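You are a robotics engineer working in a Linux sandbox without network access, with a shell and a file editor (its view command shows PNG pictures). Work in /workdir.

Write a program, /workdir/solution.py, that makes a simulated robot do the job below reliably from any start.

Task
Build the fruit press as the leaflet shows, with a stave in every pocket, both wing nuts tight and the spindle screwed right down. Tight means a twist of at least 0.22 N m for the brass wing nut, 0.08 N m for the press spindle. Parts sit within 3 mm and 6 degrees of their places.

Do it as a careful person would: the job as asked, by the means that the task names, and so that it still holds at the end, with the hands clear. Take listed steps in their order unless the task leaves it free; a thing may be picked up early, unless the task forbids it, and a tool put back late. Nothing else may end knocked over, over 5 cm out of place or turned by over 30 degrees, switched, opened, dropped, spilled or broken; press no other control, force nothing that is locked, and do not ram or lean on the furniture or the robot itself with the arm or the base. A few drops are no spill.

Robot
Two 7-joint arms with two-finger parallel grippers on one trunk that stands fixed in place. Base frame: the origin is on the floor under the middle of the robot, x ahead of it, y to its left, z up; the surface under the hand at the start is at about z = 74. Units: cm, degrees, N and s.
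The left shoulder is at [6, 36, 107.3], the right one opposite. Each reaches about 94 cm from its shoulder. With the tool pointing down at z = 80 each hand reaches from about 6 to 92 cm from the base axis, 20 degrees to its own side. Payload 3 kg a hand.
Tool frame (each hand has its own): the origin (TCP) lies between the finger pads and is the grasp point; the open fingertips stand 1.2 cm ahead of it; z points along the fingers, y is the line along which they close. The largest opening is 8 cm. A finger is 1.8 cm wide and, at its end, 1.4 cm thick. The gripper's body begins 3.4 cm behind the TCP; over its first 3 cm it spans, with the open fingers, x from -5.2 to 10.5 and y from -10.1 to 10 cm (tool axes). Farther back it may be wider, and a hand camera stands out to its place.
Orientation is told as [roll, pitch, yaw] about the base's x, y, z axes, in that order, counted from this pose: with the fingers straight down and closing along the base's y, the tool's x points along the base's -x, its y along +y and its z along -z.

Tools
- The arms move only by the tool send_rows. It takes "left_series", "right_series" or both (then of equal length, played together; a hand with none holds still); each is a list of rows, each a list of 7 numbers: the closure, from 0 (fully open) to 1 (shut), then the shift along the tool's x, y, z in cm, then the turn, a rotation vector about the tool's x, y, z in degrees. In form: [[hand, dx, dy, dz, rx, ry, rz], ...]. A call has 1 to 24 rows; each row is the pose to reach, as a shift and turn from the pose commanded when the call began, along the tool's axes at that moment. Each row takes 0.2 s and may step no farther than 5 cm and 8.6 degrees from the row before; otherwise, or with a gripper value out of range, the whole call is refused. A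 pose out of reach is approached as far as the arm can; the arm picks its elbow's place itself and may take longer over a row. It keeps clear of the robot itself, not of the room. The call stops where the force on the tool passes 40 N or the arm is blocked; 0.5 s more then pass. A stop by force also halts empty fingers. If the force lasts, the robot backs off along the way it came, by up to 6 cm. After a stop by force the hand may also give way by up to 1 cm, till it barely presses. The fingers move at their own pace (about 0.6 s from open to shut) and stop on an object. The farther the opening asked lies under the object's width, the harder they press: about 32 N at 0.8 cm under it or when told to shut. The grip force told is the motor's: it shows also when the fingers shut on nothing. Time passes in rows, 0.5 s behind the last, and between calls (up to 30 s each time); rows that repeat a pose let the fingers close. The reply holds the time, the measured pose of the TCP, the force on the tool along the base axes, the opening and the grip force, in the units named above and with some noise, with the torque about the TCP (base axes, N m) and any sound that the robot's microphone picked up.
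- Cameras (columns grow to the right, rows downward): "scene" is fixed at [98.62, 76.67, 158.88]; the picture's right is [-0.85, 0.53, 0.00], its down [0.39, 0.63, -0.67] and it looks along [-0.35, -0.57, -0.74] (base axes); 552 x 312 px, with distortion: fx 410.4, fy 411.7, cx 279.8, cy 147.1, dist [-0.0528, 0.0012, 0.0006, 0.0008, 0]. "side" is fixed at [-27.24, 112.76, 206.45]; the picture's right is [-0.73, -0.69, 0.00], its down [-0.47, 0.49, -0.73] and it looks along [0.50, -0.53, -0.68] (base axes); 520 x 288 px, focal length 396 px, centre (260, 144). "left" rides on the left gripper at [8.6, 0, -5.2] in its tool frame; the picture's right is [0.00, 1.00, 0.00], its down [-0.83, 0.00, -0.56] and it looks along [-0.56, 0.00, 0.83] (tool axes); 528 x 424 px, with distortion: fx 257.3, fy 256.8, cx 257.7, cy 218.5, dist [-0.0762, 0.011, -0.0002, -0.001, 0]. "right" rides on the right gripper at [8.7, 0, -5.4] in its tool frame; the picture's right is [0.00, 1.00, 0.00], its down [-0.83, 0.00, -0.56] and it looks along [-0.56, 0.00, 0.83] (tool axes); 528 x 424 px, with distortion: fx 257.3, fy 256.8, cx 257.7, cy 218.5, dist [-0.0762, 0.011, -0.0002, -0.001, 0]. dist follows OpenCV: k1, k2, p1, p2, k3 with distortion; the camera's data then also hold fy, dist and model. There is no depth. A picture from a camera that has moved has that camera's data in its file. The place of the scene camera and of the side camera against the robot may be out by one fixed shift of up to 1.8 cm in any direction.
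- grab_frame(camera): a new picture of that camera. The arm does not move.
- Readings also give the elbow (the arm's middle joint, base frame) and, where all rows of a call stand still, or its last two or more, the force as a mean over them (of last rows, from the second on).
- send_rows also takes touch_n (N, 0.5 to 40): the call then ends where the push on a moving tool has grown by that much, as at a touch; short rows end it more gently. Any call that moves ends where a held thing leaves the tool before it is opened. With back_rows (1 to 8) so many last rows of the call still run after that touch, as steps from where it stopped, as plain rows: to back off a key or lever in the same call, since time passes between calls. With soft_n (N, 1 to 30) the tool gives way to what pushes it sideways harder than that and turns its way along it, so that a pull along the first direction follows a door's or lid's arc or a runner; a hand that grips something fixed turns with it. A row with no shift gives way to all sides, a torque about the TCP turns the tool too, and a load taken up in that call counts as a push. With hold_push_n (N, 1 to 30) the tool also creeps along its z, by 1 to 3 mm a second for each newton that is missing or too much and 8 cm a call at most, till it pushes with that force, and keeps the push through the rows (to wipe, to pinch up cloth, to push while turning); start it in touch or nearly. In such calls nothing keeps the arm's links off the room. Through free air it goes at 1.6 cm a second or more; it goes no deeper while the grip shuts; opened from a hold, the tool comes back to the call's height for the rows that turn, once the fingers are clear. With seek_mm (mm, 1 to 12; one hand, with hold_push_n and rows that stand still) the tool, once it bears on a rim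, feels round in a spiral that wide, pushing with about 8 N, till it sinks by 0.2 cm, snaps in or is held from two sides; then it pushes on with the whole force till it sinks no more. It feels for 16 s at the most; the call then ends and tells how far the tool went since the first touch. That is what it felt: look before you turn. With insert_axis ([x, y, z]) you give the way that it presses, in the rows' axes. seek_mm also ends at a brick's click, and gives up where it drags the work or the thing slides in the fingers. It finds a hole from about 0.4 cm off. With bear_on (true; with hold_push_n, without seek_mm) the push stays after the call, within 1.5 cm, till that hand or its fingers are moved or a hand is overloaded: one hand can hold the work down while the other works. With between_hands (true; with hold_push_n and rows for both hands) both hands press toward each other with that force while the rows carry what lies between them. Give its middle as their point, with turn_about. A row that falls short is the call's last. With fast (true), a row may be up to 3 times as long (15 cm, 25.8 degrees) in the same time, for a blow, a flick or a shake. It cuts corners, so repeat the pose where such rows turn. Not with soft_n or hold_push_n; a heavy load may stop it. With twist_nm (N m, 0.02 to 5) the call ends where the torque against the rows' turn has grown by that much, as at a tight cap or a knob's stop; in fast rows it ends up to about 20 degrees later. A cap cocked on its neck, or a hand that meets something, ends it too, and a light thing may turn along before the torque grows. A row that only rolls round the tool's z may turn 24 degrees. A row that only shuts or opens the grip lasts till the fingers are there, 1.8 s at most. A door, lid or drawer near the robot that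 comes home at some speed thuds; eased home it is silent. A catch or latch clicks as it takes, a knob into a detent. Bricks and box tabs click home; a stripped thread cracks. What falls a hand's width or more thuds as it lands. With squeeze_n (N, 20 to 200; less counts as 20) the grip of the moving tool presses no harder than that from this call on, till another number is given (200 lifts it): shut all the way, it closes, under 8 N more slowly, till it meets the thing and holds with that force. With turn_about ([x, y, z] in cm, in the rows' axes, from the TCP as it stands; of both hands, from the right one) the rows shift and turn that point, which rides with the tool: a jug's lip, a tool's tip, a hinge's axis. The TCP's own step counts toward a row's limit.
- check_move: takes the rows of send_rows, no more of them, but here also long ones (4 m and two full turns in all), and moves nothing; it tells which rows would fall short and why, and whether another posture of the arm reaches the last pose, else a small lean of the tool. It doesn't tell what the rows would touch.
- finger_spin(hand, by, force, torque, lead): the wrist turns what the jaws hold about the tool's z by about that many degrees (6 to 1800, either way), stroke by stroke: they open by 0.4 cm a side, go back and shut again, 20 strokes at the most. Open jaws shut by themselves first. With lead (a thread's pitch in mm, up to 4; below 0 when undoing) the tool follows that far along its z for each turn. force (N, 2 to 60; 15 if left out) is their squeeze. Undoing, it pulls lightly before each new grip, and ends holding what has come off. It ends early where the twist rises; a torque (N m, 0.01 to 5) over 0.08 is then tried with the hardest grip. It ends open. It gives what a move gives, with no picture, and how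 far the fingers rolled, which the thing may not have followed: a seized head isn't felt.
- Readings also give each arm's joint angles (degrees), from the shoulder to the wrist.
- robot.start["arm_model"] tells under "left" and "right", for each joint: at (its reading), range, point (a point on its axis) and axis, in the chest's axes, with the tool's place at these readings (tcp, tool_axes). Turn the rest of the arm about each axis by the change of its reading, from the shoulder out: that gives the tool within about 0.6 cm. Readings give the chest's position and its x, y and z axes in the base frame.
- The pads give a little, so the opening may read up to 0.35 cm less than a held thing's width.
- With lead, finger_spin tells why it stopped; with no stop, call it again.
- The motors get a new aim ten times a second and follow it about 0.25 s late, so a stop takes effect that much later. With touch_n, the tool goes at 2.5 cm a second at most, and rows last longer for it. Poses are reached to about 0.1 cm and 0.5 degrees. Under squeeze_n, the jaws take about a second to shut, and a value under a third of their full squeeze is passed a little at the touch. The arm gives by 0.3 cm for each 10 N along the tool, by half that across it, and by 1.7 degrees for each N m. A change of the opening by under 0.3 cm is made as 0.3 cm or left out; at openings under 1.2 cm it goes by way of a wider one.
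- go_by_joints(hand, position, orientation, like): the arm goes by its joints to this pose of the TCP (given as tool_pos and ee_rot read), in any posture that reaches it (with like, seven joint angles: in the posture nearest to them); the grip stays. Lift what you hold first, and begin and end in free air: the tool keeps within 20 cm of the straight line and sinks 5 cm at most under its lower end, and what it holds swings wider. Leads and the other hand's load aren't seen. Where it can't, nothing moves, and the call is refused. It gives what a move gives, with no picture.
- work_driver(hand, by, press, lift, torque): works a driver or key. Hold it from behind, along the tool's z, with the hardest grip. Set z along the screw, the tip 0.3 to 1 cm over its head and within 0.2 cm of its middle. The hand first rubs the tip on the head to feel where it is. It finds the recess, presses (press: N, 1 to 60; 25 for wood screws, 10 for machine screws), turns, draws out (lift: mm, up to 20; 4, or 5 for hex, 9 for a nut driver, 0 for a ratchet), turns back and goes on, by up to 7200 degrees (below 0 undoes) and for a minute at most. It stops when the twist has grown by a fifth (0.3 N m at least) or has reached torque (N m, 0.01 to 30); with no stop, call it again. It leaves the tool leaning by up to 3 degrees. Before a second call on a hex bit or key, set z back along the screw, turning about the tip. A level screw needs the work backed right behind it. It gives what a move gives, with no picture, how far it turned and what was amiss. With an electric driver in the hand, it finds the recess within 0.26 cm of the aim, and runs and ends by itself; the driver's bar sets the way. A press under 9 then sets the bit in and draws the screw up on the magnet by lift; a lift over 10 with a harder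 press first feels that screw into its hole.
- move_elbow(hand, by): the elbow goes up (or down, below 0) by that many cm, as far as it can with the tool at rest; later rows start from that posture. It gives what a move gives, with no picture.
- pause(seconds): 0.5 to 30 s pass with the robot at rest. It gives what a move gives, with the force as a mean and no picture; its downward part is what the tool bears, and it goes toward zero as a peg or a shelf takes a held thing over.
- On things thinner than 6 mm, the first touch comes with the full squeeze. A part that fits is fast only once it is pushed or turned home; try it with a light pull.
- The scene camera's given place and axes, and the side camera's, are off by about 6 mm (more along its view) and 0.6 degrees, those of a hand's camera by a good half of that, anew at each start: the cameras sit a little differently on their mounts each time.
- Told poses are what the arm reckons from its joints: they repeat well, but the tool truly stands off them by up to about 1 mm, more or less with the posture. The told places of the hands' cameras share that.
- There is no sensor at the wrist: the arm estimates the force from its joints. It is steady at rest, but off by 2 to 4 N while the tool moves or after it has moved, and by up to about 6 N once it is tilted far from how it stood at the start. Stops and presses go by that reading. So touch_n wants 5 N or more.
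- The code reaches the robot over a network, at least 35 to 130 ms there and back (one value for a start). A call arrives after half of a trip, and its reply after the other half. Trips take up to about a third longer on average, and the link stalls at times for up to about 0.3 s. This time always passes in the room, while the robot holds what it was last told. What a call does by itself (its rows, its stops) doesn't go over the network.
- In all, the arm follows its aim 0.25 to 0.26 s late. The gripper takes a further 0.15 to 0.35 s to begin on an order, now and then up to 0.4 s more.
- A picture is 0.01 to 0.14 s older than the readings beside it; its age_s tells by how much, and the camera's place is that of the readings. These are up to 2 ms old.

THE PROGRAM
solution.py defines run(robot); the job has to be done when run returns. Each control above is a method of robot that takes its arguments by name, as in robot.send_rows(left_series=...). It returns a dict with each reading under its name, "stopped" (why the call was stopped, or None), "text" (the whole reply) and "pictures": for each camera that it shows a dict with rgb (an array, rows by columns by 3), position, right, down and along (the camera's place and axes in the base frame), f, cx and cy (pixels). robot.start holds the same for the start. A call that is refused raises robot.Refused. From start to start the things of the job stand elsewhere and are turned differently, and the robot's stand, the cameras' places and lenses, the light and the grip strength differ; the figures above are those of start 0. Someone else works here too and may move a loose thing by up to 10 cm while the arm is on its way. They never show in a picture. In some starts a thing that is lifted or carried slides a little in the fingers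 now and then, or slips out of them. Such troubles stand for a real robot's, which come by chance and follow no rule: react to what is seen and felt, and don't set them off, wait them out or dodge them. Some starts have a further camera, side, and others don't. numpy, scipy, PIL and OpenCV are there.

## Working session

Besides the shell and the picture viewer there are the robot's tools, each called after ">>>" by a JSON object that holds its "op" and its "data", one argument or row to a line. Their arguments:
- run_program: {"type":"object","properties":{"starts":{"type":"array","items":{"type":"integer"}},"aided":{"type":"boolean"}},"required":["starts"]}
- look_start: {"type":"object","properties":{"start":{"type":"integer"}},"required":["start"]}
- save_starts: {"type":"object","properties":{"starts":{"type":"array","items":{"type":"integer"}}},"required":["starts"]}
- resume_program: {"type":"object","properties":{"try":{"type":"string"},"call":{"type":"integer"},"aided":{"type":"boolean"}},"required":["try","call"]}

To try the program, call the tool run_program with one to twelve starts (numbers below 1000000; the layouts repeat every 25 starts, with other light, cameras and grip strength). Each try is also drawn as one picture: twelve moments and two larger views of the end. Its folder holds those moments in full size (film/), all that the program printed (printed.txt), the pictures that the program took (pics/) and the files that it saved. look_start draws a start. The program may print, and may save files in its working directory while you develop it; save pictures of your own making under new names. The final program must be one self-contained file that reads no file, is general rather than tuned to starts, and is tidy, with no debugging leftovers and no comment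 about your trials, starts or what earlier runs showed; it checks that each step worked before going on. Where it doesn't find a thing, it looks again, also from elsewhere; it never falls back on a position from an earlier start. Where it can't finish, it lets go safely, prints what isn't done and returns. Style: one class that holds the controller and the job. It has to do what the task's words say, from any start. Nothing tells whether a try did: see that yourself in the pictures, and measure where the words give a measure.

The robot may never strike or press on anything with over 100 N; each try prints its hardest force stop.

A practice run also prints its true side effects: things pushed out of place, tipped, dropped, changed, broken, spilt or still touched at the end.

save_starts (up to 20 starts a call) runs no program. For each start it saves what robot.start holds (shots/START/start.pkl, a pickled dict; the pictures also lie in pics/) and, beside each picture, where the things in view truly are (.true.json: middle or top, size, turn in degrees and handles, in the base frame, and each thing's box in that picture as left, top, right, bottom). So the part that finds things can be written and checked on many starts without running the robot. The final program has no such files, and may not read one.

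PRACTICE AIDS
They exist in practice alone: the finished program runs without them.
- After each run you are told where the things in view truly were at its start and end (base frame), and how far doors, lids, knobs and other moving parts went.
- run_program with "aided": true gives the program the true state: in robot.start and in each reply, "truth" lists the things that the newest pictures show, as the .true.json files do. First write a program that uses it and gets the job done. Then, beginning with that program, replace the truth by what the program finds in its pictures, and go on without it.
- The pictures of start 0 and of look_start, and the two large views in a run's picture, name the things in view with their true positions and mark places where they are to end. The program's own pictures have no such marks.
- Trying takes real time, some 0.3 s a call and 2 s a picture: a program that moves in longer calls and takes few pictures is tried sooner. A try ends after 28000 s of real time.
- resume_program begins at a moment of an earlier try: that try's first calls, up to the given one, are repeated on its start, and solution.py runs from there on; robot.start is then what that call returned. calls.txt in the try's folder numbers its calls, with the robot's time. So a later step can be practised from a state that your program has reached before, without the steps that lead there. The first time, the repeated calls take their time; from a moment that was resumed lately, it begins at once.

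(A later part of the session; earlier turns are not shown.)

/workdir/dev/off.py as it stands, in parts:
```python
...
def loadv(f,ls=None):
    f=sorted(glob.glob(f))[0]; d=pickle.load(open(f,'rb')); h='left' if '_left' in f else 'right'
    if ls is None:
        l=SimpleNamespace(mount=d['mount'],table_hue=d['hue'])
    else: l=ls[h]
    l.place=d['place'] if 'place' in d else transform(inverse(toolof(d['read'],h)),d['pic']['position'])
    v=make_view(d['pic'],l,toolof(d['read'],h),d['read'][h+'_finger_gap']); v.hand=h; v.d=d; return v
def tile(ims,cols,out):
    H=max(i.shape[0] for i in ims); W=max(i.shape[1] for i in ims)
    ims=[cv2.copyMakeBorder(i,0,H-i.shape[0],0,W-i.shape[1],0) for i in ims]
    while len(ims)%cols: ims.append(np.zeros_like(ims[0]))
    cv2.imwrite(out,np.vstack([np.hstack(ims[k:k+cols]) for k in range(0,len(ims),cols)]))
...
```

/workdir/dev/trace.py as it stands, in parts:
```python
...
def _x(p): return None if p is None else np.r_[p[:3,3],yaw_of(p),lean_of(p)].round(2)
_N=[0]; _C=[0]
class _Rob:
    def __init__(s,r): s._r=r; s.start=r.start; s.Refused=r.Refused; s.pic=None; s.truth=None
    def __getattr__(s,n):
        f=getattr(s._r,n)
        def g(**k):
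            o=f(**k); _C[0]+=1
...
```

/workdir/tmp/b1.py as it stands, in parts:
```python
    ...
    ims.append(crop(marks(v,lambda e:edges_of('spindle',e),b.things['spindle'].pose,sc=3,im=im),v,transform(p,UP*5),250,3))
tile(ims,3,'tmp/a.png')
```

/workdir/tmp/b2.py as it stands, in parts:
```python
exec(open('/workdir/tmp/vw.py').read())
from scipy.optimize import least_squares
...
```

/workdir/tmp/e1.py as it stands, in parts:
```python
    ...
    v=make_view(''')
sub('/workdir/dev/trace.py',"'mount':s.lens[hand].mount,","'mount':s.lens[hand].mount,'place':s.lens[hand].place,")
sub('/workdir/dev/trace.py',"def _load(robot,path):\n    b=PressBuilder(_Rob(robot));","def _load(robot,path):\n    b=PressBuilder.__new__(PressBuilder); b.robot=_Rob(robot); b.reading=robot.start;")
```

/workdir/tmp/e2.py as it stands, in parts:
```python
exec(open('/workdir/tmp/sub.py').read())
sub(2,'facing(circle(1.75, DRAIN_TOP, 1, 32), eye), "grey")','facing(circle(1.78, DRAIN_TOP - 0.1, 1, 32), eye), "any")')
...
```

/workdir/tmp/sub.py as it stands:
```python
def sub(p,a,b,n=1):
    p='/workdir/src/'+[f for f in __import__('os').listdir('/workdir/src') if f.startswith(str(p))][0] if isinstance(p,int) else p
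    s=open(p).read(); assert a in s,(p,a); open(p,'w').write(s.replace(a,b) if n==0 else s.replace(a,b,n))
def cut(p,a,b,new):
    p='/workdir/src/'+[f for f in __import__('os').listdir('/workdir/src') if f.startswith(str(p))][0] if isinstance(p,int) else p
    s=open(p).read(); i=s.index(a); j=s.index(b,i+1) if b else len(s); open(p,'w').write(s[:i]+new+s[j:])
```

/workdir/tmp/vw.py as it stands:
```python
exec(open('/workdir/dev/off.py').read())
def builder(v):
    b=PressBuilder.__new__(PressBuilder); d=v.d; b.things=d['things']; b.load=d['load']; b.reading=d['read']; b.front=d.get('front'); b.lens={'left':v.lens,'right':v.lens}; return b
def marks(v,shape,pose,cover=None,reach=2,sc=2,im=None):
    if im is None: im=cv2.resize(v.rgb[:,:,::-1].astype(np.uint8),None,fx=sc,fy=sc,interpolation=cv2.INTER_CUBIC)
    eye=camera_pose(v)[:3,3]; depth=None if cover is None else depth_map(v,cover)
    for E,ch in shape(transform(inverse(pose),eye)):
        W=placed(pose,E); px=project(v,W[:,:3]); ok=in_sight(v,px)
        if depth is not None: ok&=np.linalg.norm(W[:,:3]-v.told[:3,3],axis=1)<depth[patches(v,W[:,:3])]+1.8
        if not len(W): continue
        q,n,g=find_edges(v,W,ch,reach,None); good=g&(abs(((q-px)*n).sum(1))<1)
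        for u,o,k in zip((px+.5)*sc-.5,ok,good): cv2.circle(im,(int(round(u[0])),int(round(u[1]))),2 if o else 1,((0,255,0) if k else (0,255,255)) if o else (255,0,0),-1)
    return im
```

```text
truly, at the end (base frame, cm): press pan middle [71.3, 1.3, 81.7], turned -97.0 degrees; drain plate middle [75.0, 23.9, 75.3], turned -19.0 degrees; beech stave middle [53.3, 41.1, 79.0], turned -88.0 degrees; beech stave middle [53.5, 35.8, 79.0], turned -88.0 degrees; beech stave middle [53.7, 30.4, 79.0], turned -88.0 degrees; beech stave middle [53.9, 25.0, 79.0], turned -88.0 degrees; beech stave middle [58.3, 41.3, 79.0], turned -88.0 degrees; beech stave middle [58.5, 35.9, 79.0], turned -88.0 degrees; beech stave middle [58.7, 30.5, 79.0], turned -88.0 degrees; beech stave middle [58.9, 25.1, 79.0], turned -88.0 degrees; beech stave middle [63.3, 41.5, 79.0], turned -88.0 degrees; beech stave middle [63.5, 36.1, 79.0], turned -88.0 degrees; beech stave middle [63.7, 30.7, 79.0], turned -88.0 degrees; beech stave middle [63.9, 25.3, 79.0], turned -88.0 degrees; red hoop middle [73.1, -25.3, 74.8], turned 90.0 degrees; pressure plate middle [79.0, 44.4, 76.7], turned 33.0 degrees
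     v6 fit share 0.45 moved [-0.26  0.52  0.  ] [0.   0.   0.85] 
     v6 fit share 0.49 moved [0.32 0.22 0.  ] [ 0.    0.   -1.07] 
     v6 fit share 0.53 moved [0.27 0.07 0.  ] [ 0.    0.   -7.51] 
     v6 fit share 0.53 moved [-0.18 -0.01  0.  ] [-12.8   -5.68  -4.05] 
     v6 fit share 0.61 moved [-0.17 -0.04  0.02] [-14.63  -6.43  -4.98] 
     v6 fit share 0.51 moved [-0.17  0.01 -0.01] [-4.31 -2.07 -3.5 ] 
     v6 fit share 0.59 moved [-0.17 -0.04  0.02] [-8.45 -4.06 -5.4 ] 
     v6 fit share 0.56 moved [ 0.03  0.08 -0.02] [-1.44 -0.45 -1.18] 
     v6 fit share 0.59 moved [-0.17 -0.04  0.02] [-0.67 -0.97 -5.42] 
thing pan [72.5   0.75 74.   84.    0.  ]
thing leaflet [89.25 -4.75 74.    6.    0.  ]
thing beam [ 60.75 -53.25  74.     8.     0.  ]
thing hoop [ 73.25 -26.    74.     0.     0.  ]
thing rack [  59.     33.25   74.   -268.      0.  ]
thing plate [79. 44. 74.  0.  0.]
thing block [ 53.24 -22.23  74.     0.85   0.  ]
thing drain [75.   23.75 74.    0.    0.  ]
thing first nut [ 61.32 -21.78  74.    36.43   0.  ]
thing second nut [  47.52  -32.18   74.   -240.01    0.  ]
thing spindle [ 54.3   -8.55  75.2  -72.37  90.  ]
== STATE survey after call 21

start 5: the program ran to its end; ended at 148 s after 94 calls; force stops 0; side effects: none; picture: runs/031_start5/film.png
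truly, at the start (base frame, cm): press pan middle [50.7, 12.7, 81.7], turned -170.0 degrees; drain plate middle [68.1, 31.5, 75.3], turned 149.0 degrees; beech stave middle [41.9, 43.2, 79.0], turned -70.0 degrees; beech stave middle [43.8, 38.1, 79.0], turned -70.0 degrees; beech stave middle [45.6, 33.0, 79.0], turned -70.0 degrees; beech stave middle [47.4, 27.9, 79.0], turned -70.0 degrees; beech stave middle [46.6, 44.9, 79.0], turned -70.0 degrees; beech stave middle [48.5, 39.8, 79.0], turned -70.0 degrees; beech stave middle [50.3, 34.7, 79.0], turned -70.0 degrees; beech stave middle [52.1, 29.6, 79.0], turned -70.0 degrees; beech stave middle [51.3, 46.6, 79.0], turned -70.0 degrees; beech stave middle [53.2, 41.5, 79.0], turned -70.0 degrees; beech stave middle [55.0, 36.4, 79.0], turned -70.0 degrees; beech stave middle [56.8, 31.3, 79.0], turned -70.0 degrees; red hoop middle [63.1, -14.5, 74.8], turned 92.0 degrees; pressure plate middle [70.5, 45.4, 76.7], turned 161.0 degrees
truly, at the end (base frame, cm): press pan middle [50.7, 12.7, 81.7], turned -170.0 degrees; drain plate middle [68.1, 31.5, 75.3], turned 149.0 degrees; beech stave middle [41.9, 43.2, 79.0], turned -70.0 degrees; beech stave middle [43.8, 38.1, 79.0], turned -70.0 degrees; beech stave middle [45.6, 33.0, 79.0], turned -70.0 degrees; beech stave middle [47.4, 27.9, 79.0], turned -70.0 degrees; beech stave middle [46.6, 44.9, 79.0], turned -70.0 degrees; beech stave middle [48.5, 39.8, 79.0], turned -70.0 degrees; beech stave middle [50.3, 34.7, 79.0], turned -70.0 degrees; beech stave middle [52.1, 29.6, 79.0], turned -70.0 degrees; beech stave middle [51.3, 46.6, 79.0], turned -70.0 degrees; beech stave middle [53.2, 41.5, 79.0], turned -70.0 degrees; beech stave middle [55.0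, 36.4, 79.0], turned -70.0 degrees; beech stave middle [56.8, 31.3, 79.0], turned -70.0 degrees; red hoop middle [63.1, -14.5, 74.8], turned 92.0 degrees; pressure plate middle [70.5, 45.4, 76.7], turned 161.0 degrees
     v6 fit share 0.59 moved [-0.56  0.19  0.  ] [0.   0.   0.29] 
     v6 fit share 0.49 moved [0.18 0.39 0.  ] [0.   0.   7.79] 
     v6 fit share 0.38 moved [ 0.47 -0.15  0.  ] [0.   0.   1.94] 
     v6 fit share 0.23 moved [0.34 0.67 0.  ] [ 0.    0.   20.83] 
     v6 fit share 0.33 moved [ 0.36 -0.17  0.  ] [0.   0.   0.09] 
     v12 fit share 0.38 moved [-0.   -0.16  0.  ] [ 0.    0.   14.31] 
     v14 fit share 0.11 moved [-0.04 -0.2   0.  ] [ 0.    0.   21.87] 
     v16 fit share 0.25 moved [ 0.52 -0.41  0.  ] [ 0.    0.   -7.63] 
     v18 fit share 0.37 moved [ 0.27 -0.01  0.  ] [ 0.    0.   -0.14] 
     v18 fit share 0.28 moved [0.25 0.7  0.  ] [ 0.    0.   20.14] 
     v18 fit share 0.32 moved [ 0.28 -1.04  0.  ] [ 0.    0.   60.78] 
     v24 fit share 0.40 moved [-0.05 -0.13  0.  ] [ 0.    0.   12.34] 
     v26 fit share 0.21 moved [ 0.15 -1.36  0.  ] [  0.     0.   -32.62] 
     v28 fit share 0.17 moved [0.68 0.96 0.  ] [ 0.    0.   43.16] 
ERR the second nut is nowhere to be seen
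thing pan [51.25 11.5  74.   12.    0.  ]
thing leaflet [75.5  -3.25 74.    6.    0.  ]
thing beam [  64.   -46.5   74.  -244.     0. ]
thing hoop [ 63.5  -14.25  74.     0.     0.  ]
thing rack [  49.75   36.25   74.   -248.      0.  ]
thing plate [70.75 45.5  74.    0.    0.  ]
thing block [ 42.94 -16.56  74.     0.29   0.  ]
thing drain [68.  31.5 74.   0.   0. ]
thing first nut [  37.93   -8.11   74.   -179.71    0.  ]
thing second nut [ 43.5  -16.75  74.     0.     0.  ]
== STATE survey after call 94

start 6: the program ran to its end; ended at 100 s after 61 calls; force stops 0; side effects: none; picture: runs/031_start6/film.png
truly, at the start (base frame, cm): press pan middle [73.1, 3.0, 81.7], turned -173.0 degrees; drain plate middle [92.8, 23.5, 75.3], turned 108.0 degrees; beech stave middle [60.5, 43.3, 79.0], turned -99.0 degrees; beech stave middle [59.7, 38.0, 79.0], turned -99.0 degrees; beech stave middle [58.9, 32.7, 79.0], turned -99.0 degrees; beech stave middle [58.1, 27.3, 79.0], turned -99.0 degrees; beech stave middle [65.5, 42.6, 79.0], turned -99.0 degrees; beech stave middle [64.7, 37.2, 79.0], turned -99.0 degrees; beech stave middle [63.9, 31.9, 79.0], turned -99.0 degrees; beech stave middle [63.1, 26.6, 79.0], turned -99.0 degrees; beech stave middle [70.4, 41.8, 79.0], turned -99.0 degrees; beech stave middle [69.6, 36.5, 79.0], turned -99.0 degrees; beech stave middle [68.8, 31.2, 79.0], turned -99.0 degrees; beech stave middle [68.0, 25.8, 79.0], turned -99.0 degrees; red hoop middle [88.0, -27.2, 74.8], turned 41.0 degrees; pressure plate middle [89.3, 49.0, 76.7], turned -32.0 degrees
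truly, at the end (base frame, cm): press pan middle [73.1, 3.0, 81.7], turned -173.0 degrees; drain plate middle [92.8, 23.5, 75.3], turned 108.0 degrees; beech stave middle [60.5, 43.3, 79.0], turned -99.0 degrees; beech stave middle [59.7, 38.0, 79.0], turned -99.0 degrees; beech stave middle [58.9, 32.7, 79.0], turned -99.0 degrees; beech stave middle [58.1, 27.3, 79.0], turned -99.0 degrees; beech stave middle [65.5, 42.6, 79.0], turned -99.0 degrees; beech stave middle [64.7, 37.2, 79.0], turned -99.0 degrees; beech stave middle [63.9, 31.9, 79.0], turned -99.0 degrees; beech stave middle [63.1, 26.6, 79.0], turned -99.0 degrees; beech stave middle [70.4, 41.8, 79.0], turned -99.0 degrees; beech stave middle [69.6, 36.5, 79.0], turned -99.0 degrees; beech stave middle [68.8, 31.2, 79.0], turned -99.0 degrees; beech stave middle [68.0, 25.8, 79.0], turned -99.0 degrees; red hoop middle [88.0, -27.2, 74.8], turned 41.0 degrees; pressure plate middle [89.3, 49.0, 76.7], turned -32.0 degrees
     v6 fit share 0.56 moved [ 0.35 -0.68  0.  ] [0.   0.   5.36] 
     v6 fit share 0.00 moved [0. 0. 0.] [0. 0. 0.] 
     v6 fit share 0.00 moved [0. 0. 0.] [0. 0. 0.] 
     v6 fit share 0.00 moved [0. 0. 0.] [0. 0. 0.] 
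     v12 fit share 0.61 moved [ 0.35 -0.09  0.  ] [0.   0.   1.23] 
     v12 fit share 0.00 moved [0. 0. 0.] [0. 0. 0.] 
     v12 fit share 0.00 moved [0. 0. 0.] [0. 0. 0.] 
     v12 fit share 0.00 moved [0. 0. 0.] [0. 0. 0.] 
     v18 fit share 0.76 moved [ 0.44 -0.09  0.  ] [ 0.    0.   -3.97] 
     v18 fit share 0.71 moved [ 0.14 -0.06  0.23] [-3.97 -0.34  6.34] 
     v18 fit share 0.79 moved [0.12 0.14 0.36] [ 2.11 -0.05  7.61] 
     v18 fit share 0.78 moved [0.12 0.12 0.35] [ 1.57 -0.42 -1.4 ] 
     v18 fit share 0.78 moved [0.12 0.14 0.37] [ 2.2   0.07 -1.42] 
     v18 fit share 0.56 moved [-0.17  0.19  0.29] [ 2.75  6.59 -5.71] 
     v18 fit share 0.77 moved [0.11 0.13 0.36] [  2.1    0.25 -10.34] 
thing pan [72.75  1.75 74.    8.    0.  ]
thing leaflet [100.75   3.75  74.     0.     0.  ]
thing beam [  81.25  -55.25   74.   -196.      0.  ]
thing hoop [  88.   -27.    74.  -232.5    0. ]
thing rack [64.25 34.75 74.   80.    0.  ]
thing plate [88.75 49.   74.    0.    0.  ]
thing block [ 70.35 -15.18  74.     5.36   0.  ]
thing drain [92.5 24.  74.   0.   0. ]
thing first nut [ 67.85 -38.34  74.    53.73   0.  ]
thing second nut [ 71.69 -30.59  74.    11.03   0.  ]
thing spindle [ 66.36 -18.17  74.37  51.13   2.11]
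== STATE survey after call 61

start 7: the program ran to its end; ended at 36 s after 21 calls; force stops 0; side effects: none; picture: runs/031_start7/film.png
truly, at the start (base frame, cm): press pan middle [66.7, 11.0, 81.7], turned -3.0 degrees; drain plate middle [81.3, 40.0, 75.3], turned 168.0 degrees; beech stave middle [57.5, 52.8, 79.0], turned -108.0 degrees; beech stave middle [55.8, 47.7, 79.0], turned -108.0 degrees; beech stave middle [54.1, 42.6, 79.0], turned -108.0 degrees; beech stave middle [52.4, 37.5, 79.0], turned -108.0 degrees; beech stave middle [62.2, 51.3, 79.0], turned -108.0 degrees; beech stave middle [60.6, 46.1, 79.0], turned -108.0 degrees; beech stave middle [58.9, 41.0, 79.0], turned -108.0 degrees; beech stave middle [57.2, 35.9, 79.0], turned -108.0 degrees; beech stave middle [67.0, 49.7, 79.0], turned -108.0 degrees; beech stave middle [65.3, 44.6, 79.0], turned -108.0 degrees; beech stave middle [63.6, 39.4, 79.0], turned -108.0 degrees; beech stave middle [61.9, 34.3, 79.0], turned -108.0 degrees; red hoop middle [81.0, -9.1, 74.8], turned -80.0 degrees; pressure plate middle [73.1, 63.6, 76.7], turned -73.0 degrees
truly, at the end (base frame, cm): press pan middle [66.7, 11.0, 81.7], turned -3.0 degrees; drain plate middle [81.3, 40.0, 75.3], turned 168.0 degrees; beech stave middle [57.5, 52.8, 79.0], turned -108.0 degrees; beech stave middle [55.8, 47.7, 79.0], turned -108.0 degrees; beech stave middle [54.1, 42.6, 79.0], turned -108.0 degrees; beech stave middle [52.4, 37.5, 79.0], turned -108.0 degrees; beech stave middle [62.2, 51.3, 79.0], turned -108.0 degrees; beech stave middle [60.6, 46.1, 79.0], turned -108.0 degrees; beech stave middle [58.9, 41.0, 79.0], turned -108.0 degrees; beech stave middle [57.2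, 35.9, 79.0], turned -108.0 degrees; beech stave middle [67.0, 49.7, 79.0], turned -108.0 degrees; beech stave middle [65.3, 44.6, 79.0], turned -108.0 degrees; beech stave middle [63.6, 39.4, 79.0], turned -108.0 degrees; beech stave middle [61.9, 34.3, 79.0], turned -108.0 degrees; red hoop middle [81.0, -9.1, 74.8], turned -80.0 degrees; pressure plate middle [73.1, 63.6, 76.7], turned -73.0 degrees
     v6 fit share 0.81 moved [-0.05 -0.04  0.  ] [ 0.    0.   -0.51] 
     v6 fit share 0.76 moved [0.26 0.06 0.  ] [ 0.    0.   -4.02] 
     v6 fit share 0.75 moved [ 0.73 -0.57  0.  ] [ 0.    0.   -0.06] 
     v6 fit share 0.82 moved [ 0.03 -0.01 -0.08] [7.93 1.52 1.61] 
     v6 fit share 0.82 moved [ 0.03 -0.01 -0.08] [8.02 1.53 1.64] 
     v6 fit share 0.83 moved [ 0.03 -0.01 -0.08] [ 0.9  -0.39  1.71] 
     v6 fit share 0.83 moved [ 0.03 -0.01 -0.08] [ 0.91 -0.39  1.7 ] 
     v6 fit share 0.81 moved [ 0.03 -0.01 -0.07] [-6.31 -2.35  1.76] 
     v6 fit share 0.81 moved [ 0.03 -0.01 -0.07] [-6.4  -2.38  1.75] 
thing pan [  66.5    12.75   74.   -184.      0.  ]
thing leaflet [94.5  24.75 74.   -4.    0.  ]
thing beam [ 78.75 -37.    74.    16.     0.  ]
thing hoop [81.  -9.  74.   7.5  0. ]
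thing rack [59.75 43.5  74.   72.    0.  ]
thing plate [72.75 63.25 74.    0.    0.  ]
thing block [57.95 -7.04 74.   -0.51  0.  ]
thing drain [81. 40. 74.  0.  0.]
thing first nut [ 67.26 -15.44  74.    10.98   0.  ]
thing second nut [  68.73  -21.57   74.   -232.56    0.  ]
thing spindle [  47.49  -10.79   75.2  -253.3    90.  ]
== STATE survey after call 21

start 8: the program ran to its end; ended at 35 s after 21 calls; force stops 0; side effects: none; picture: runs/031_start8/film.png
truly, at the start (base frame, cm): press pan middle [79.1, 12.6, 81.7], turned -6.0 degrees; drain plate middle [76.2, 31.7, 75.3], turned -3.0 degrees; beech stave middle [57.4, 44.4, 79.0], turned -87.0 degrees; beech stave middle [57.7, 39.0, 79.0], turned -87.0 degrees; beech stave middle [58.0, 33.6, 79.0], turned -87.0 degrees; beech stave middle [58.2, 28.2, 79.0], turned -87.0 degrees; beech stave middle [62.4, 44.7, 79.0], turned -87.0 degrees; beech stave middle [62.7, 39.3, 79.0], turned -87.0 degrees; beech stave middle [62.9, 33.9, 79.0], turned -87.0 degrees; beech stave middle [63.2, 28.5, 79.0], turned -87.0 degrees; beech stave middle [67.4, 44.9, 79.0], turned -87.0 degrees; beech stave middle [67.7, 39.5, 79.0], turned -87.0 degrees; beech stave middle [67.9, 34.1, 79.0], turned -87.0 degrees; beech stave middle [68.2, 28.7, 79.0], turned -87.0 degrees; red hoop middle [79.8, -18.8, 74.8], turned -90.0 degrees; pressure plate middle [80.5, 44.4, 76.7], turned 5.0 degrees
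truly, at the end (base frame, cm): press pan middle [79.1, 12.6, 81.7], turned -6.0 degrees; drain plate middle [76.2, 31.7, 75.3], turned -3.0 degrees; beech stave middle [57.4, 44.4, 79.0], turned -87.0 degrees; beech stave middle [57.7, 39.0, 79.0], turned -87.0 degrees; beech stave middle [58.0, 33.6, 79.0], turned -87.0 degrees; beech stave middle [58.2, 28.2, 79.0], turned -87.0 degrees; beech stave middle [62.4, 44.7, 79.0], turned -87.0 degrees; beech stave middle [62.7, 39.3, 79.0], turned -87.0 degrees; beech stave middle [62.9, 33.9, 79.0], turned -87.0 degrees; beech stave middle [63.2, 28.5, 79.0], turned -87.0 degrees; beech stave middle [67.4, 44.9, 79.0], turned -87.0 degrees; beech stave middle [67.7, 39.5, 79.0], turned -87.0 degrees; beech stave middle [67.9, 34.1, 79.0], turned -87.0 degrees; beech stave middle [68.2, 28.7, 79.0], turned -87.0 degrees; red hoop middle [79.8, -18.8, 74.8], turned -90.0 degrees; pressure plate middle [80.5, 44.4, 76.7], turned 5.0 degrees
     v6 fit share 0.73 moved [0.04 0.06 0.  ] [ 0.    0.   -0.06] 
     v6 fit share 0.66 moved [ 0.04 -0.12  0.  ] [0.   0.   5.32] 
     v6 fit share 0.66 moved [ 0.47 -0.94  0.  ] [ 0.    0.   16.38] 
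     v6 fit share 0.69 moved [-0.04  0.12 -0.06] [-3.08 12.54  2.44] 
     v6 fit share 0.68 moved [-0.03  0.12 -0.06] [-3.13 12.62  2.48] 
     v6 fit share 0.68 moved [-0.03  0.12 -0.06] [-0.86  4.35  2.41] 
     v6 fit share 0.69 moved [-0.03  0.12 -0.06] [-0.84  4.29  2.44] 
     v6 fit share 0.70 moved [-0.03  0.12 -0.05] [ 1.4  -3.84  2.42] 
     v6 fit share 0.69 moved [-0.03  0.12 -0.06] [ 1.43 -4.01  2.41] 
thing pan [  79.     14.25   74.   -188.      0.  ]
thing leaflet [96.75  2.   74.   -2.    0.  ]
thing beam [  91.    -39.75   74.   -224.      0.  ]
thing hoop [ 79.5  -18.75  74.     0.     0.  ]
thing rack [  62.75   36.5    74.   -268.      0.  ]
thing plate [80.5  44.25 74.    0.    0.  ]
thing block [ 62.79 -11.94  74.    -0.06   0.  ]
thing drain [76.25 31.5  74.    0.    0.  ]
thing first nut [  61.54  -21.37   74.   -182.18    0.  ]
thing second nut [  65.47  -26.94   74.   -246.12    0.  ]
thing spindle [  64.06   -7.65   75.2  -162.56   90.  ]
== STATE survey after call 21

start 9: the program ran to its end; ended at 34 s after 21 calls; force stops 0; side effects: none; picture: runs/031_start9/film.png
truly, at the start (base frame, cm): press pan middle [61.9, -0.5, 81.7], turned -33.0 degrees; drain plate middle [78.7, 22.9, 75.3], turned -98.0 degrees; beech stave middle [51.0, 41.9, 79.0], turned -91.0 degrees; beech stave middle [50.9, 36.5, 79.0], turned -91.0 degrees; beech stave middle [50.8, 31.1, 79.0], turned -91.0 degrees; beech stave middle [50.7, 25.7, 79.0], turned -91.0 degrees; beech stave middle [56.0, 41.9, 79.0], turned -91.0 degrees; beech stave middle [55.9, 36.5, 79.0], turned -91.0 degrees; beech stave middle [55.8, 31.1, 79.0], turned -91.0 degrees; beech stave middle [55.7, 25.7, 79.0], turned -91.0 degrees; beech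 stave middle [61.0, 41.8, 79.0], turned -91.0 degrees; beech stave middle [60.9, 36.4, 79.0], turned -91.0 degrees; beech stave middle [60.8, 31.0, 79.0], turned -91.0 degrees; beech stave middle [60.7, 25.6, 79.0], turned -91.0 degrees; red hoop middle [76.5, -27.6, 74.8], turned -127.0 degrees; pressure plate middle [80.2, 39.4, 76.7], turned 139.0 degrees
truly, at the end (base frame, cm): press pan middle [61.9, -0.5, 81.7], turned -33.0 degrees; drain plate middle [78.7, 22.9, 75.3], turned -98.0 degrees; beech stave middle [51.0, 41.9, 79.0], turned -91.0 degrees; beech stave middle [50.9, 36.5, 79.0], turned -91.0 degrees; beech stave middle [50.8, 31.1, 79.0], turned -91.0 degrees; beech stave middle [50.7, 25.7, 79.0], turned -91.0 degrees; beech stave middle [56.0, 41.9, 79.0], turned -91.0 degrees; beech stave middle [55.9, 36.5, 79.0], turned -91.0 degrees; beech stave middle [55.8, 31.1, 79.0], turned -91.0 degrees; beech stave middle [55.7, 25.7, 79.0], turned -91.0 degrees; beech stave middle [61.0, 41.8, 79.0], turned -91.0 degrees; beech stave middle [60.9, 36.4, 79.0], turned -91.0 degrees; beech stave middle [60.8, 31.0, 79.0], turned -91.0 degrees; beech stave middle [60.7, 25.6, 79.0], turned -91.0 degrees; red hoop middle [76.5, -27.6, 74.8], turned -127.0 degrees; pressure plate middle [80.2, 39.4, 76.7], turned 139.0 degrees
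     v6 fit share 0.70 moved [-0.18  0.43  0.  ] [0.  0.  0.2] 
     v6 fit share 0.49 moved [0.28 0.1  0.  ] [0.   0.   3.37] 
     v6 fit share 0.53 moved [ 0.31 -0.34  0.  ] [  0.    0.  -14.9] 
     v6 fit share 0.57 moved [ 0.21  0.14 -0.04] [ 3.22 -8.1  -0.11] 
     v6 fit share 0.60 moved [ 0.26  0.13 -0.04] [ 3.01 -7.71 -0.52] 
     v6 fit share 0.59 moved [ 0.19  0.14 -0.04] [  6.54 -16.05  -0.02] 
     v6 fit share 0.59 moved [ 0.26  0.12 -0.05] [  6.06 -15.04  -0.48] 
     v6 fit share 0.64 moved [ 0.04  0.15 -0.02] [-0.33  1.46  1.56] 
     v6 fit share 0.57 moved [ 0.28  0.11 -0.06] [  9.11 -22.48  -0.46] 
thing pan [  62.75    0.     74.   -216.      0.  ]
thing leaflet [89.25  5.5  74.   -2.    0.  ]
thing beam [ 60.5 -49.5  74.    8.    0. ]
thing hoop [  76.   -28.    74.  -217.5    0. ]
thing rack [56.   33.25 74.   88.    0.  ]
thing plate [80.   38.75 74.    0.    0.  ]
thing block [ 56.32 -24.07  74.    22.7    0.  ]
thing drain [78.5  22.25 74.    0.    0.  ]
thing first nut [ 60.78 -32.9   74.    55.87   0.  ]
thing second nut [  52.06  -34.59   74.   -269.9     0.  ]
thing spindle [  52.84  -27.86   75.2  -155.94   90.  ]
== STATE survey after call 21

start 10: the program ran to its end; ended at 35 s after 21 calls; force stops 0; side effects: none; picture: runs/031_start10/film.png
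truly, at the start (base frame, cm): press pan middle [80.3, 1.7, 81.7], turned -106.0 degrees; drain plate middle [83.2, 35.5, 75.3], turned -53.0 degrees; beech stave middle [59.6, 45.6, 79.0], turned -80.0 degrees; beech stave middle [60.5, 40.3, 79.0], turned -80.0 degrees; beech stave middle [61.5, 35.0, 79.0], turned -80.0 degrees; beech stave middle [62.4, 29.7, 79.0], turned -80.0 degrees; beech stave middle [64.5, 46.5, 79.0], turned -80.0 degrees; beech stave middle [65.4, 41.2, 79.0], turned -80.0 degrees; beech stave middle [66.4, 35.9, 79.0], turned -80.0 degrees; beech stave middle [67.3, 30.6, 79.0], turned -80.0 degrees; beech stave middle [69.4, 47.4, 79.0], turned -80.0 degrees; beech stave middle [70.4, 42.1, 79.0], turned -80.0 degrees; beech stave middle [71.3, 36.7, 79.0], turned -80.0 degrees; beech stave middle [72.2, 31.4, 79.0], turned -80.0 degrees; red hoop middle [84.8, -23.9, 74.8], turned -89.0 degrees; pressure plate middle [88.6, 50.1, 76.7], turned 11.0 degrees
truly, at the end (base frame, cm): press pan middle [80.3, 1.7, 81.7], turned -106.0 degrees; drain plate middle [83.2, 35.5, 75.3], turned -53.0 degrees; beech stave middle [59.6, 45.6, 79.0], turned -80.0 degrees; beech stave middle [60.5, 40.3, 79.0], turned -80.0 degrees; beech stave middle [61.5, 35.0, 79.0], turned -80.0 degrees; beech stave middle [62.4, 29.7, 79.0], turned -80.0 degrees; beech stave middle [64.5, 46.5, 79.0], turned -80.0 degrees; beech stave middle [65.4, 41.2, 79.0], turned -80.0 degrees; beech stave middle [66.4, 35.9, 79.0], turned -80.0 degrees; beech stave middle [67.3, 30.6, 79.0], turned -80.0 degrees; beech stave middle [69.4, 47.4, 79.0], turned -80.0 degrees; beech stave middle [70.4, 42.1, 79.0], turned -80.0 degrees; beech stave middle [71.3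, 36.7, 79.0], turned -80.0 degrees; beech stave middle [72.2, 31.4, 79.0], turned -80.0 degrees; red hoop middle [84.8, -23.9, 74.8], turned -89.0 degrees; pressure plate middle [88.6, 50.1, 76.7], turned 11.0 degrees
     v6 fit share 0.42 moved [ 0.4  -0.21  0.  ] [0.   0.   3.13] 
     v6 fit share 0.57 moved [ 0.3  -0.01  0.  ] [ 0.    0.   -1.13] 
     v6 fit share 0.66 moved [-0.01 -0.25  0.  ] [ 0.    0.   -0.12] 
     v6 fit share 0.54 moved [-0.24  0.24 -0.06] [ 7.11 -3.62 -0.48] 
     v6 fit share 0.61 moved [-0.43  0.26 -0.07] [ 4.84 -2.47  3.33] 
     v6 fit share 0.57 moved [-0.31  0.25 -0.11] [ 4.46 -2.36  2.85] 
     v6 fit share 0.54 moved [-0.39  0.26 -0.09] [ 9.37 -5.15  3.12] 
     v6 fit share 0.61 moved [-0.27  0.18 -0.04] [ 5.33 -2.46  3.9 ] 
     v6 fit share 0.51 moved [-0.38  0.25 -0.1 ] [15.35 -8.67  3.18] 
thing pan [81.    1.25 74.   72.    0.  ]
thing leaflet [99.75  7.25 74.    4.    0.  ]
thing beam [ 80.5 -43.5  74.   16.    0. ]
thing hoop [ 84.25 -24.    74.     0.     0.  ]
thing rack [  65.75   38.5    74.   -260.      0.  ]
thing plate [88.25 49.75 74.    0.    0.  ]
thing block [ 61.75 -17.75  74.     0.     0.  ]
thing drain [83.25 35.25 74.    0.    0.  ]
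thing first nut [ 72.05 -20.26  74.    13.87   0.  ]
thing second nut [ 58.24 -26.25  74.    52.38   0.  ]
thing spindle [  61.67  -24.37   75.2  -116.66   90.  ]
== STATE survey after call 21

start 11: the program ran to its end; ended at 152 s after 94 calls; force stops 0; side effects: none; picture: runs/031_start11/film.png
truly, at the start (base frame, cm): press pan middle [79.6, 11.2, 81.7], turned 3.0 degrees; drain plate middle [92.3, 35.0, 75.3], turned -69.0 degrees; beech stave middle [64.7, 44.2, 79.0], turned -82.0 degrees; beech stave middle [65.5, 38.9, 79.0], turned -82.0 degrees; beech stave middle [66.2, 33.5, 79.0], turned -82.0 degrees; beech stave middle [66.9, 28.1, 79.0], turned -82.0 degrees; beech stave middle [69.7, 44.9, 79.0], turned -82.0 degrees; beech stave middle [70.4, 39.5, 79.0], turned -82.0 degrees; beech stave middle [71.1, 34.2, 79.0], turned -82.0 degrees; beech stave middle [71.9, 28.8, 79.0], turned -82.0 degrees; beech stave middle [74.6, 45.5, 79.0], turned -82.0 degrees; beech stave middle [75.4, 40.2, 79.0], turned -82.0 degrees; beech stave middle [76.1, 34.8, 79.0], turned -82.0 degrees; beech stave middle [76.8, 29.5, 79.0], turned -82.0 degrees; red hoop middle [91.2, -16.2, 74.8], turned -120.0 degrees; pressure plate middle [91.5, 60.5, 76.7], turned 133.0 degrees
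truly, at the end (base frame, cm): press pan middle [79.6, 11.2, 81.7], turned 3.0 degrees; drain plate middle [92.3, 35.0, 75.3], turned -69.0 degrees; beech stave middle [64.7, 44.2, 79.0], turned -82.0 degrees; beech stave middle [65.5, 38.9, 79.0], turned -82.0 degrees; beech stave middle [66.2, 33.5, 79.0], turned -82.0 degrees; beech stave middle [66.9, 28.1, 79.0], turned -82.0 degrees; beech stave middle [69.7, 44.9, 79.0], turned -82.0 degrees; beech stave middle [70.4, 39.5, 79.0], turned -82.0 degrees; beech stave middle [71.1, 34.2, 79.0], turned -82.0 degrees; beech stave middle [71.9, 28.8, 79.0], turned -82.0 degrees; beech stave middle [74.6, 45.5, 79.0], turned -82.0 degrees; beech stave middle [75.4, 40.2, 79.0], turned -82.0 degrees; beech stave middle [76.1, 34.8, 79.0], turned -82.0 degrees; beech stave middle [76.8, 29.5, 79.0], turned -82.0 degrees; red hoop middle [91.2, -16.2, 74.8], turned -120.0 degrees; pressure plate middle [91.5, 60.5, 76.7], turned 133.0 degrees
     v6 fit share 0.48 moved [0.06 0.42 0.  ] [ 0.    0.   12.21] 
     v6 fit share 0.43 moved [ 0.15 -0.02  0.  ] [0.  0.  4.1] 
     v6 fit share 0.19 moved [0.   0.31 0.  ] [ 0.    0.   -9.39] 
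     v6 fit share 0.00 moved [0. 0. 0.] [0. 0. 0.] 
     v12 fit share 0.42 moved [0.16 0.11 0.  ] [ 0.    0.   -7.23] 
     v14 fit share 0.40 moved [-0.04  0.17  0.  ] [0.   0.   1.68] 
     v16 fit share 0.22 moved [ 0.02 -0.38  0.  ] [0.   0.   0.44] 
     v18 fit share 0.38 moved [ 0.05 -0.33  0.  ] [0.   0.   2.51] 
     v18 fit share 0.00 moved [0. 0. 0.] [0. 0. 0.] 
     v18 fit share 0.24 moved [0.06 1.19 0.  ] [  0.     0.   -14.56] 
     v24 fit share 0.41 moved [ 0.13 -0.13  0.  ] [ 0.   0.  -8.1] 
     v26 fit share 0.43 moved [-0.03 -0.06  0.  ] [ 0.    0.   16.24] 
     v28 fit share 0.19 moved [-1.63 -0.25  0.  ] [0.   0.   0.02] 
ERR the first nut is nowhere to be seen
thing pan [  79.75   13.5    74.   -180.      0.  ]
thing leaflet [106.25  21.75  74.     0.     0.  ]
thing beam [  72.75  -37.75   74.   -268.      0.  ]
thing hoop [  91.  -17.   74. -210.    0.]
thing rack [  70.5   37.    74.  -264.     0. ]
thing plate [91.5  60.75 74.    0.    0.  ]
thing block [ 70.31 -10.33  74.    57.21   0.  ]
thing drain [92.5  35.25 74.    0.    0.  ]
thing first nut [ 70.25 -10.75  74.    45.     0.  ]
== STATE survey after call 94

start 12: the program ran to its end; ended at 68 s after 41 calls; force stops 0; side effects: none; picture: runs/031_start12/film.png
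truly, at the start (base frame, cm): press pan middle [72.3, 15.6, 81.7], turned 92.0 degrees; drain plate middle [89.1, 27.4, 75.3], turned 89.0 degrees; beech stave middle [60.3, 52.1, 79.0], turned -77.0 degrees; beech stave middle [61.5, 46.9, 79.0], turned -77.0 degrees; beech stave middle [62.7, 41.6, 79.0], turned -77.0 degrees; beech stave middle [63.8, 36.3, 79.0], turned -77.0 degrees; beech stave middle [65.1, 53.3, 79.0], turned -77.0 degrees; beech stave middle [66.3, 48.0, 79.0], turned -77.0 degrees; beech stave middle [67.5, 42.7, 79.0], turned -77.0 degrees; beech stave middle [68.7, 37.5, 79.0], turned -77.0 degrees; beech stave middle [70.0, 54.4, 79.0], turned -77.0 degrees; beech stave middle [71.2, 49.1, 79.0], turned -77.0 degrees; beech stave middle [72.4, 43.8, 79.0], turned -77.0 degrees; beech stave middle [73.6, 38.6, 79.0], turned -77.0 degrees; red hoop middle [80.6, -11.8, 74.8], turned 146.0 degrees; pressure plate middle [90.3, 49.9, 76.7], turned 36.0 degrees
truly, at the end (base frame, cm): press pan middle [72.3, 15.6, 81.7], turned 92.0 degrees; drain plate middle [89.1, 27.4, 75.3], turned 89.0 degrees; beech stave middle [60.3, 52.1, 79.0], turned -77.0 degrees; beech stave middle [61.5, 46.9, 79.0], turned -77.0 degrees; beech stave middle [62.7, 41.6, 79.0], turned -77.0 degrees; beech stave middle [63.8, 36.3, 79.0], turned -77.0 degrees; beech stave middle [65.1, 53.3, 79.0], turned -77.0 degrees; beech stave middle [66.3, 48.0, 79.0], turned -77.0 degrees; beech stave middle [67.5, 42.7, 79.0], turned -77.0 degrees; beech stave middle [68.7, 37.5, 79.0], turned -77.0 degrees; beech stave middle [70.0, 54.4, 79.0], turned -77.0 degrees; beech stave middle [71.2, 49.1, 79.0], turned -77.0 degrees; beech stave middle [72.4, 43.8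, 79.0], turned -77.0 degrees; beech stave middle [73.6, 38.6, 79.0], turned -77.0 degrees; red hoop middle [80.6, -11.8, 74.8], turned 146.0 degrees; pressure plate middle [90.3, 49.9, 76.7], turned 36.0 degrees
     v6 fit share 0.64 moved [-0.16  0.08  0.  ] [0.   0.   0.73] 
     v6 fit share 0.41 moved [0.01 0.03 0.  ] [0.   0.   5.71] 
     v6 fit share 0.55 moved [ 0.21 -0.11  0.  ] [ 0.    0.   -9.25] 
     v6 fit share 0.41 moved [0.01 0.03 0.  ] [0.   0.   5.71] 
     v6 fit share 0.35 moved [0.89 0.07 0.  ] [  0.     0.   -29.66] 
     v6 fit share 0.41 moved [-0.96  0.26  0.  ] [  0.     0.   -29.55] 
     v12 fit share 0.52 moved [0.06 0.06 0.  ] [0.   0.   5.35] 
     v12 fit share 0.57 moved [-0.01 -0.01  0.09] [12.47  0.62  0.03] 
     v12 fit share 0.57 moved [-0.01 -0.01  0.1 ] [12.49  0.62  0.02] 
     v12 fit share 0.58 moved [-0.02  0.01  0.09] [4.34 0.7  0.42] 
     v12 fit share 0.59 moved [-0.02 -0.    0.1 ] [4.42 0.73 0.38] 
     v12 fit share 0.57 moved [-0.02  0.01  0.09] [-4.05  0.72  0.62] 
     v12 fit share 0.60 moved [-0.01  0.01  0.08] [-3.98  0.72  0.6 ] 
thing pan [ 70.5   15.75  74.   -88.     0.  ]
thing leaflet [95.75  4.5  74.    0.    0.  ]
thing beam [ 86.25 -31.75  74.     8.     0.  ]
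thing hoop [ 81.   -11.75  74.    60.     0.  ]
thing rack [  67.     45.25   74.   -256.      0.  ]
thing plate [90.   49.75 74.    0.    0.  ]
thing block [ 63.09 -11.92  74.     0.73   0.  ]
thing drain [89.  27.5 74.   0.   0. ]
thing first nut [ 59.71 -24.36  74.    88.25   0.  ]
thing second nut [  62.56  -19.19   74.   -182.15    0.  ]
thing spindle [  58.69   -3.54   75.2  -269.43   90.  ]
== STATE survey after call 41
```

```bash
cd /workdir && python3 - <<'EOF'
exec(open('/workdir/tmp/sub.py').read())
sub('/workdir/dev/trace.py',"_N=[0]; _C=[0]","""_N=[0]; _C=[0]
import builtins as _bi
_LOG=[]
def print(*a):
    if not _LOG: _LOG.append(open('log.txt','w'))
    _bi.print(*a,file=_LOG[0],flush=True)""")
EOF
cat > tmp/b4.py <<'EOF'
exec(open('/workdir/tmp/vw.py').read())
ims=[]
for i in (2,5,6,11,12,4):
    for k in (5,6):
        v=loadv(f'runs/031_start{i}/v00{k}*'); im=np.ascontiguousarray(v.rgb[::-1,::-1,::-1].astype(np.uint8)); cv2.putText(im,f'{i}',(5,415),0,.7,(0,255,255),2); ims.append(im[40:])
tile(ims,4,'tmp/a.png')
EOF
python3 tmp/b4.py
```

```text
(no output)
```

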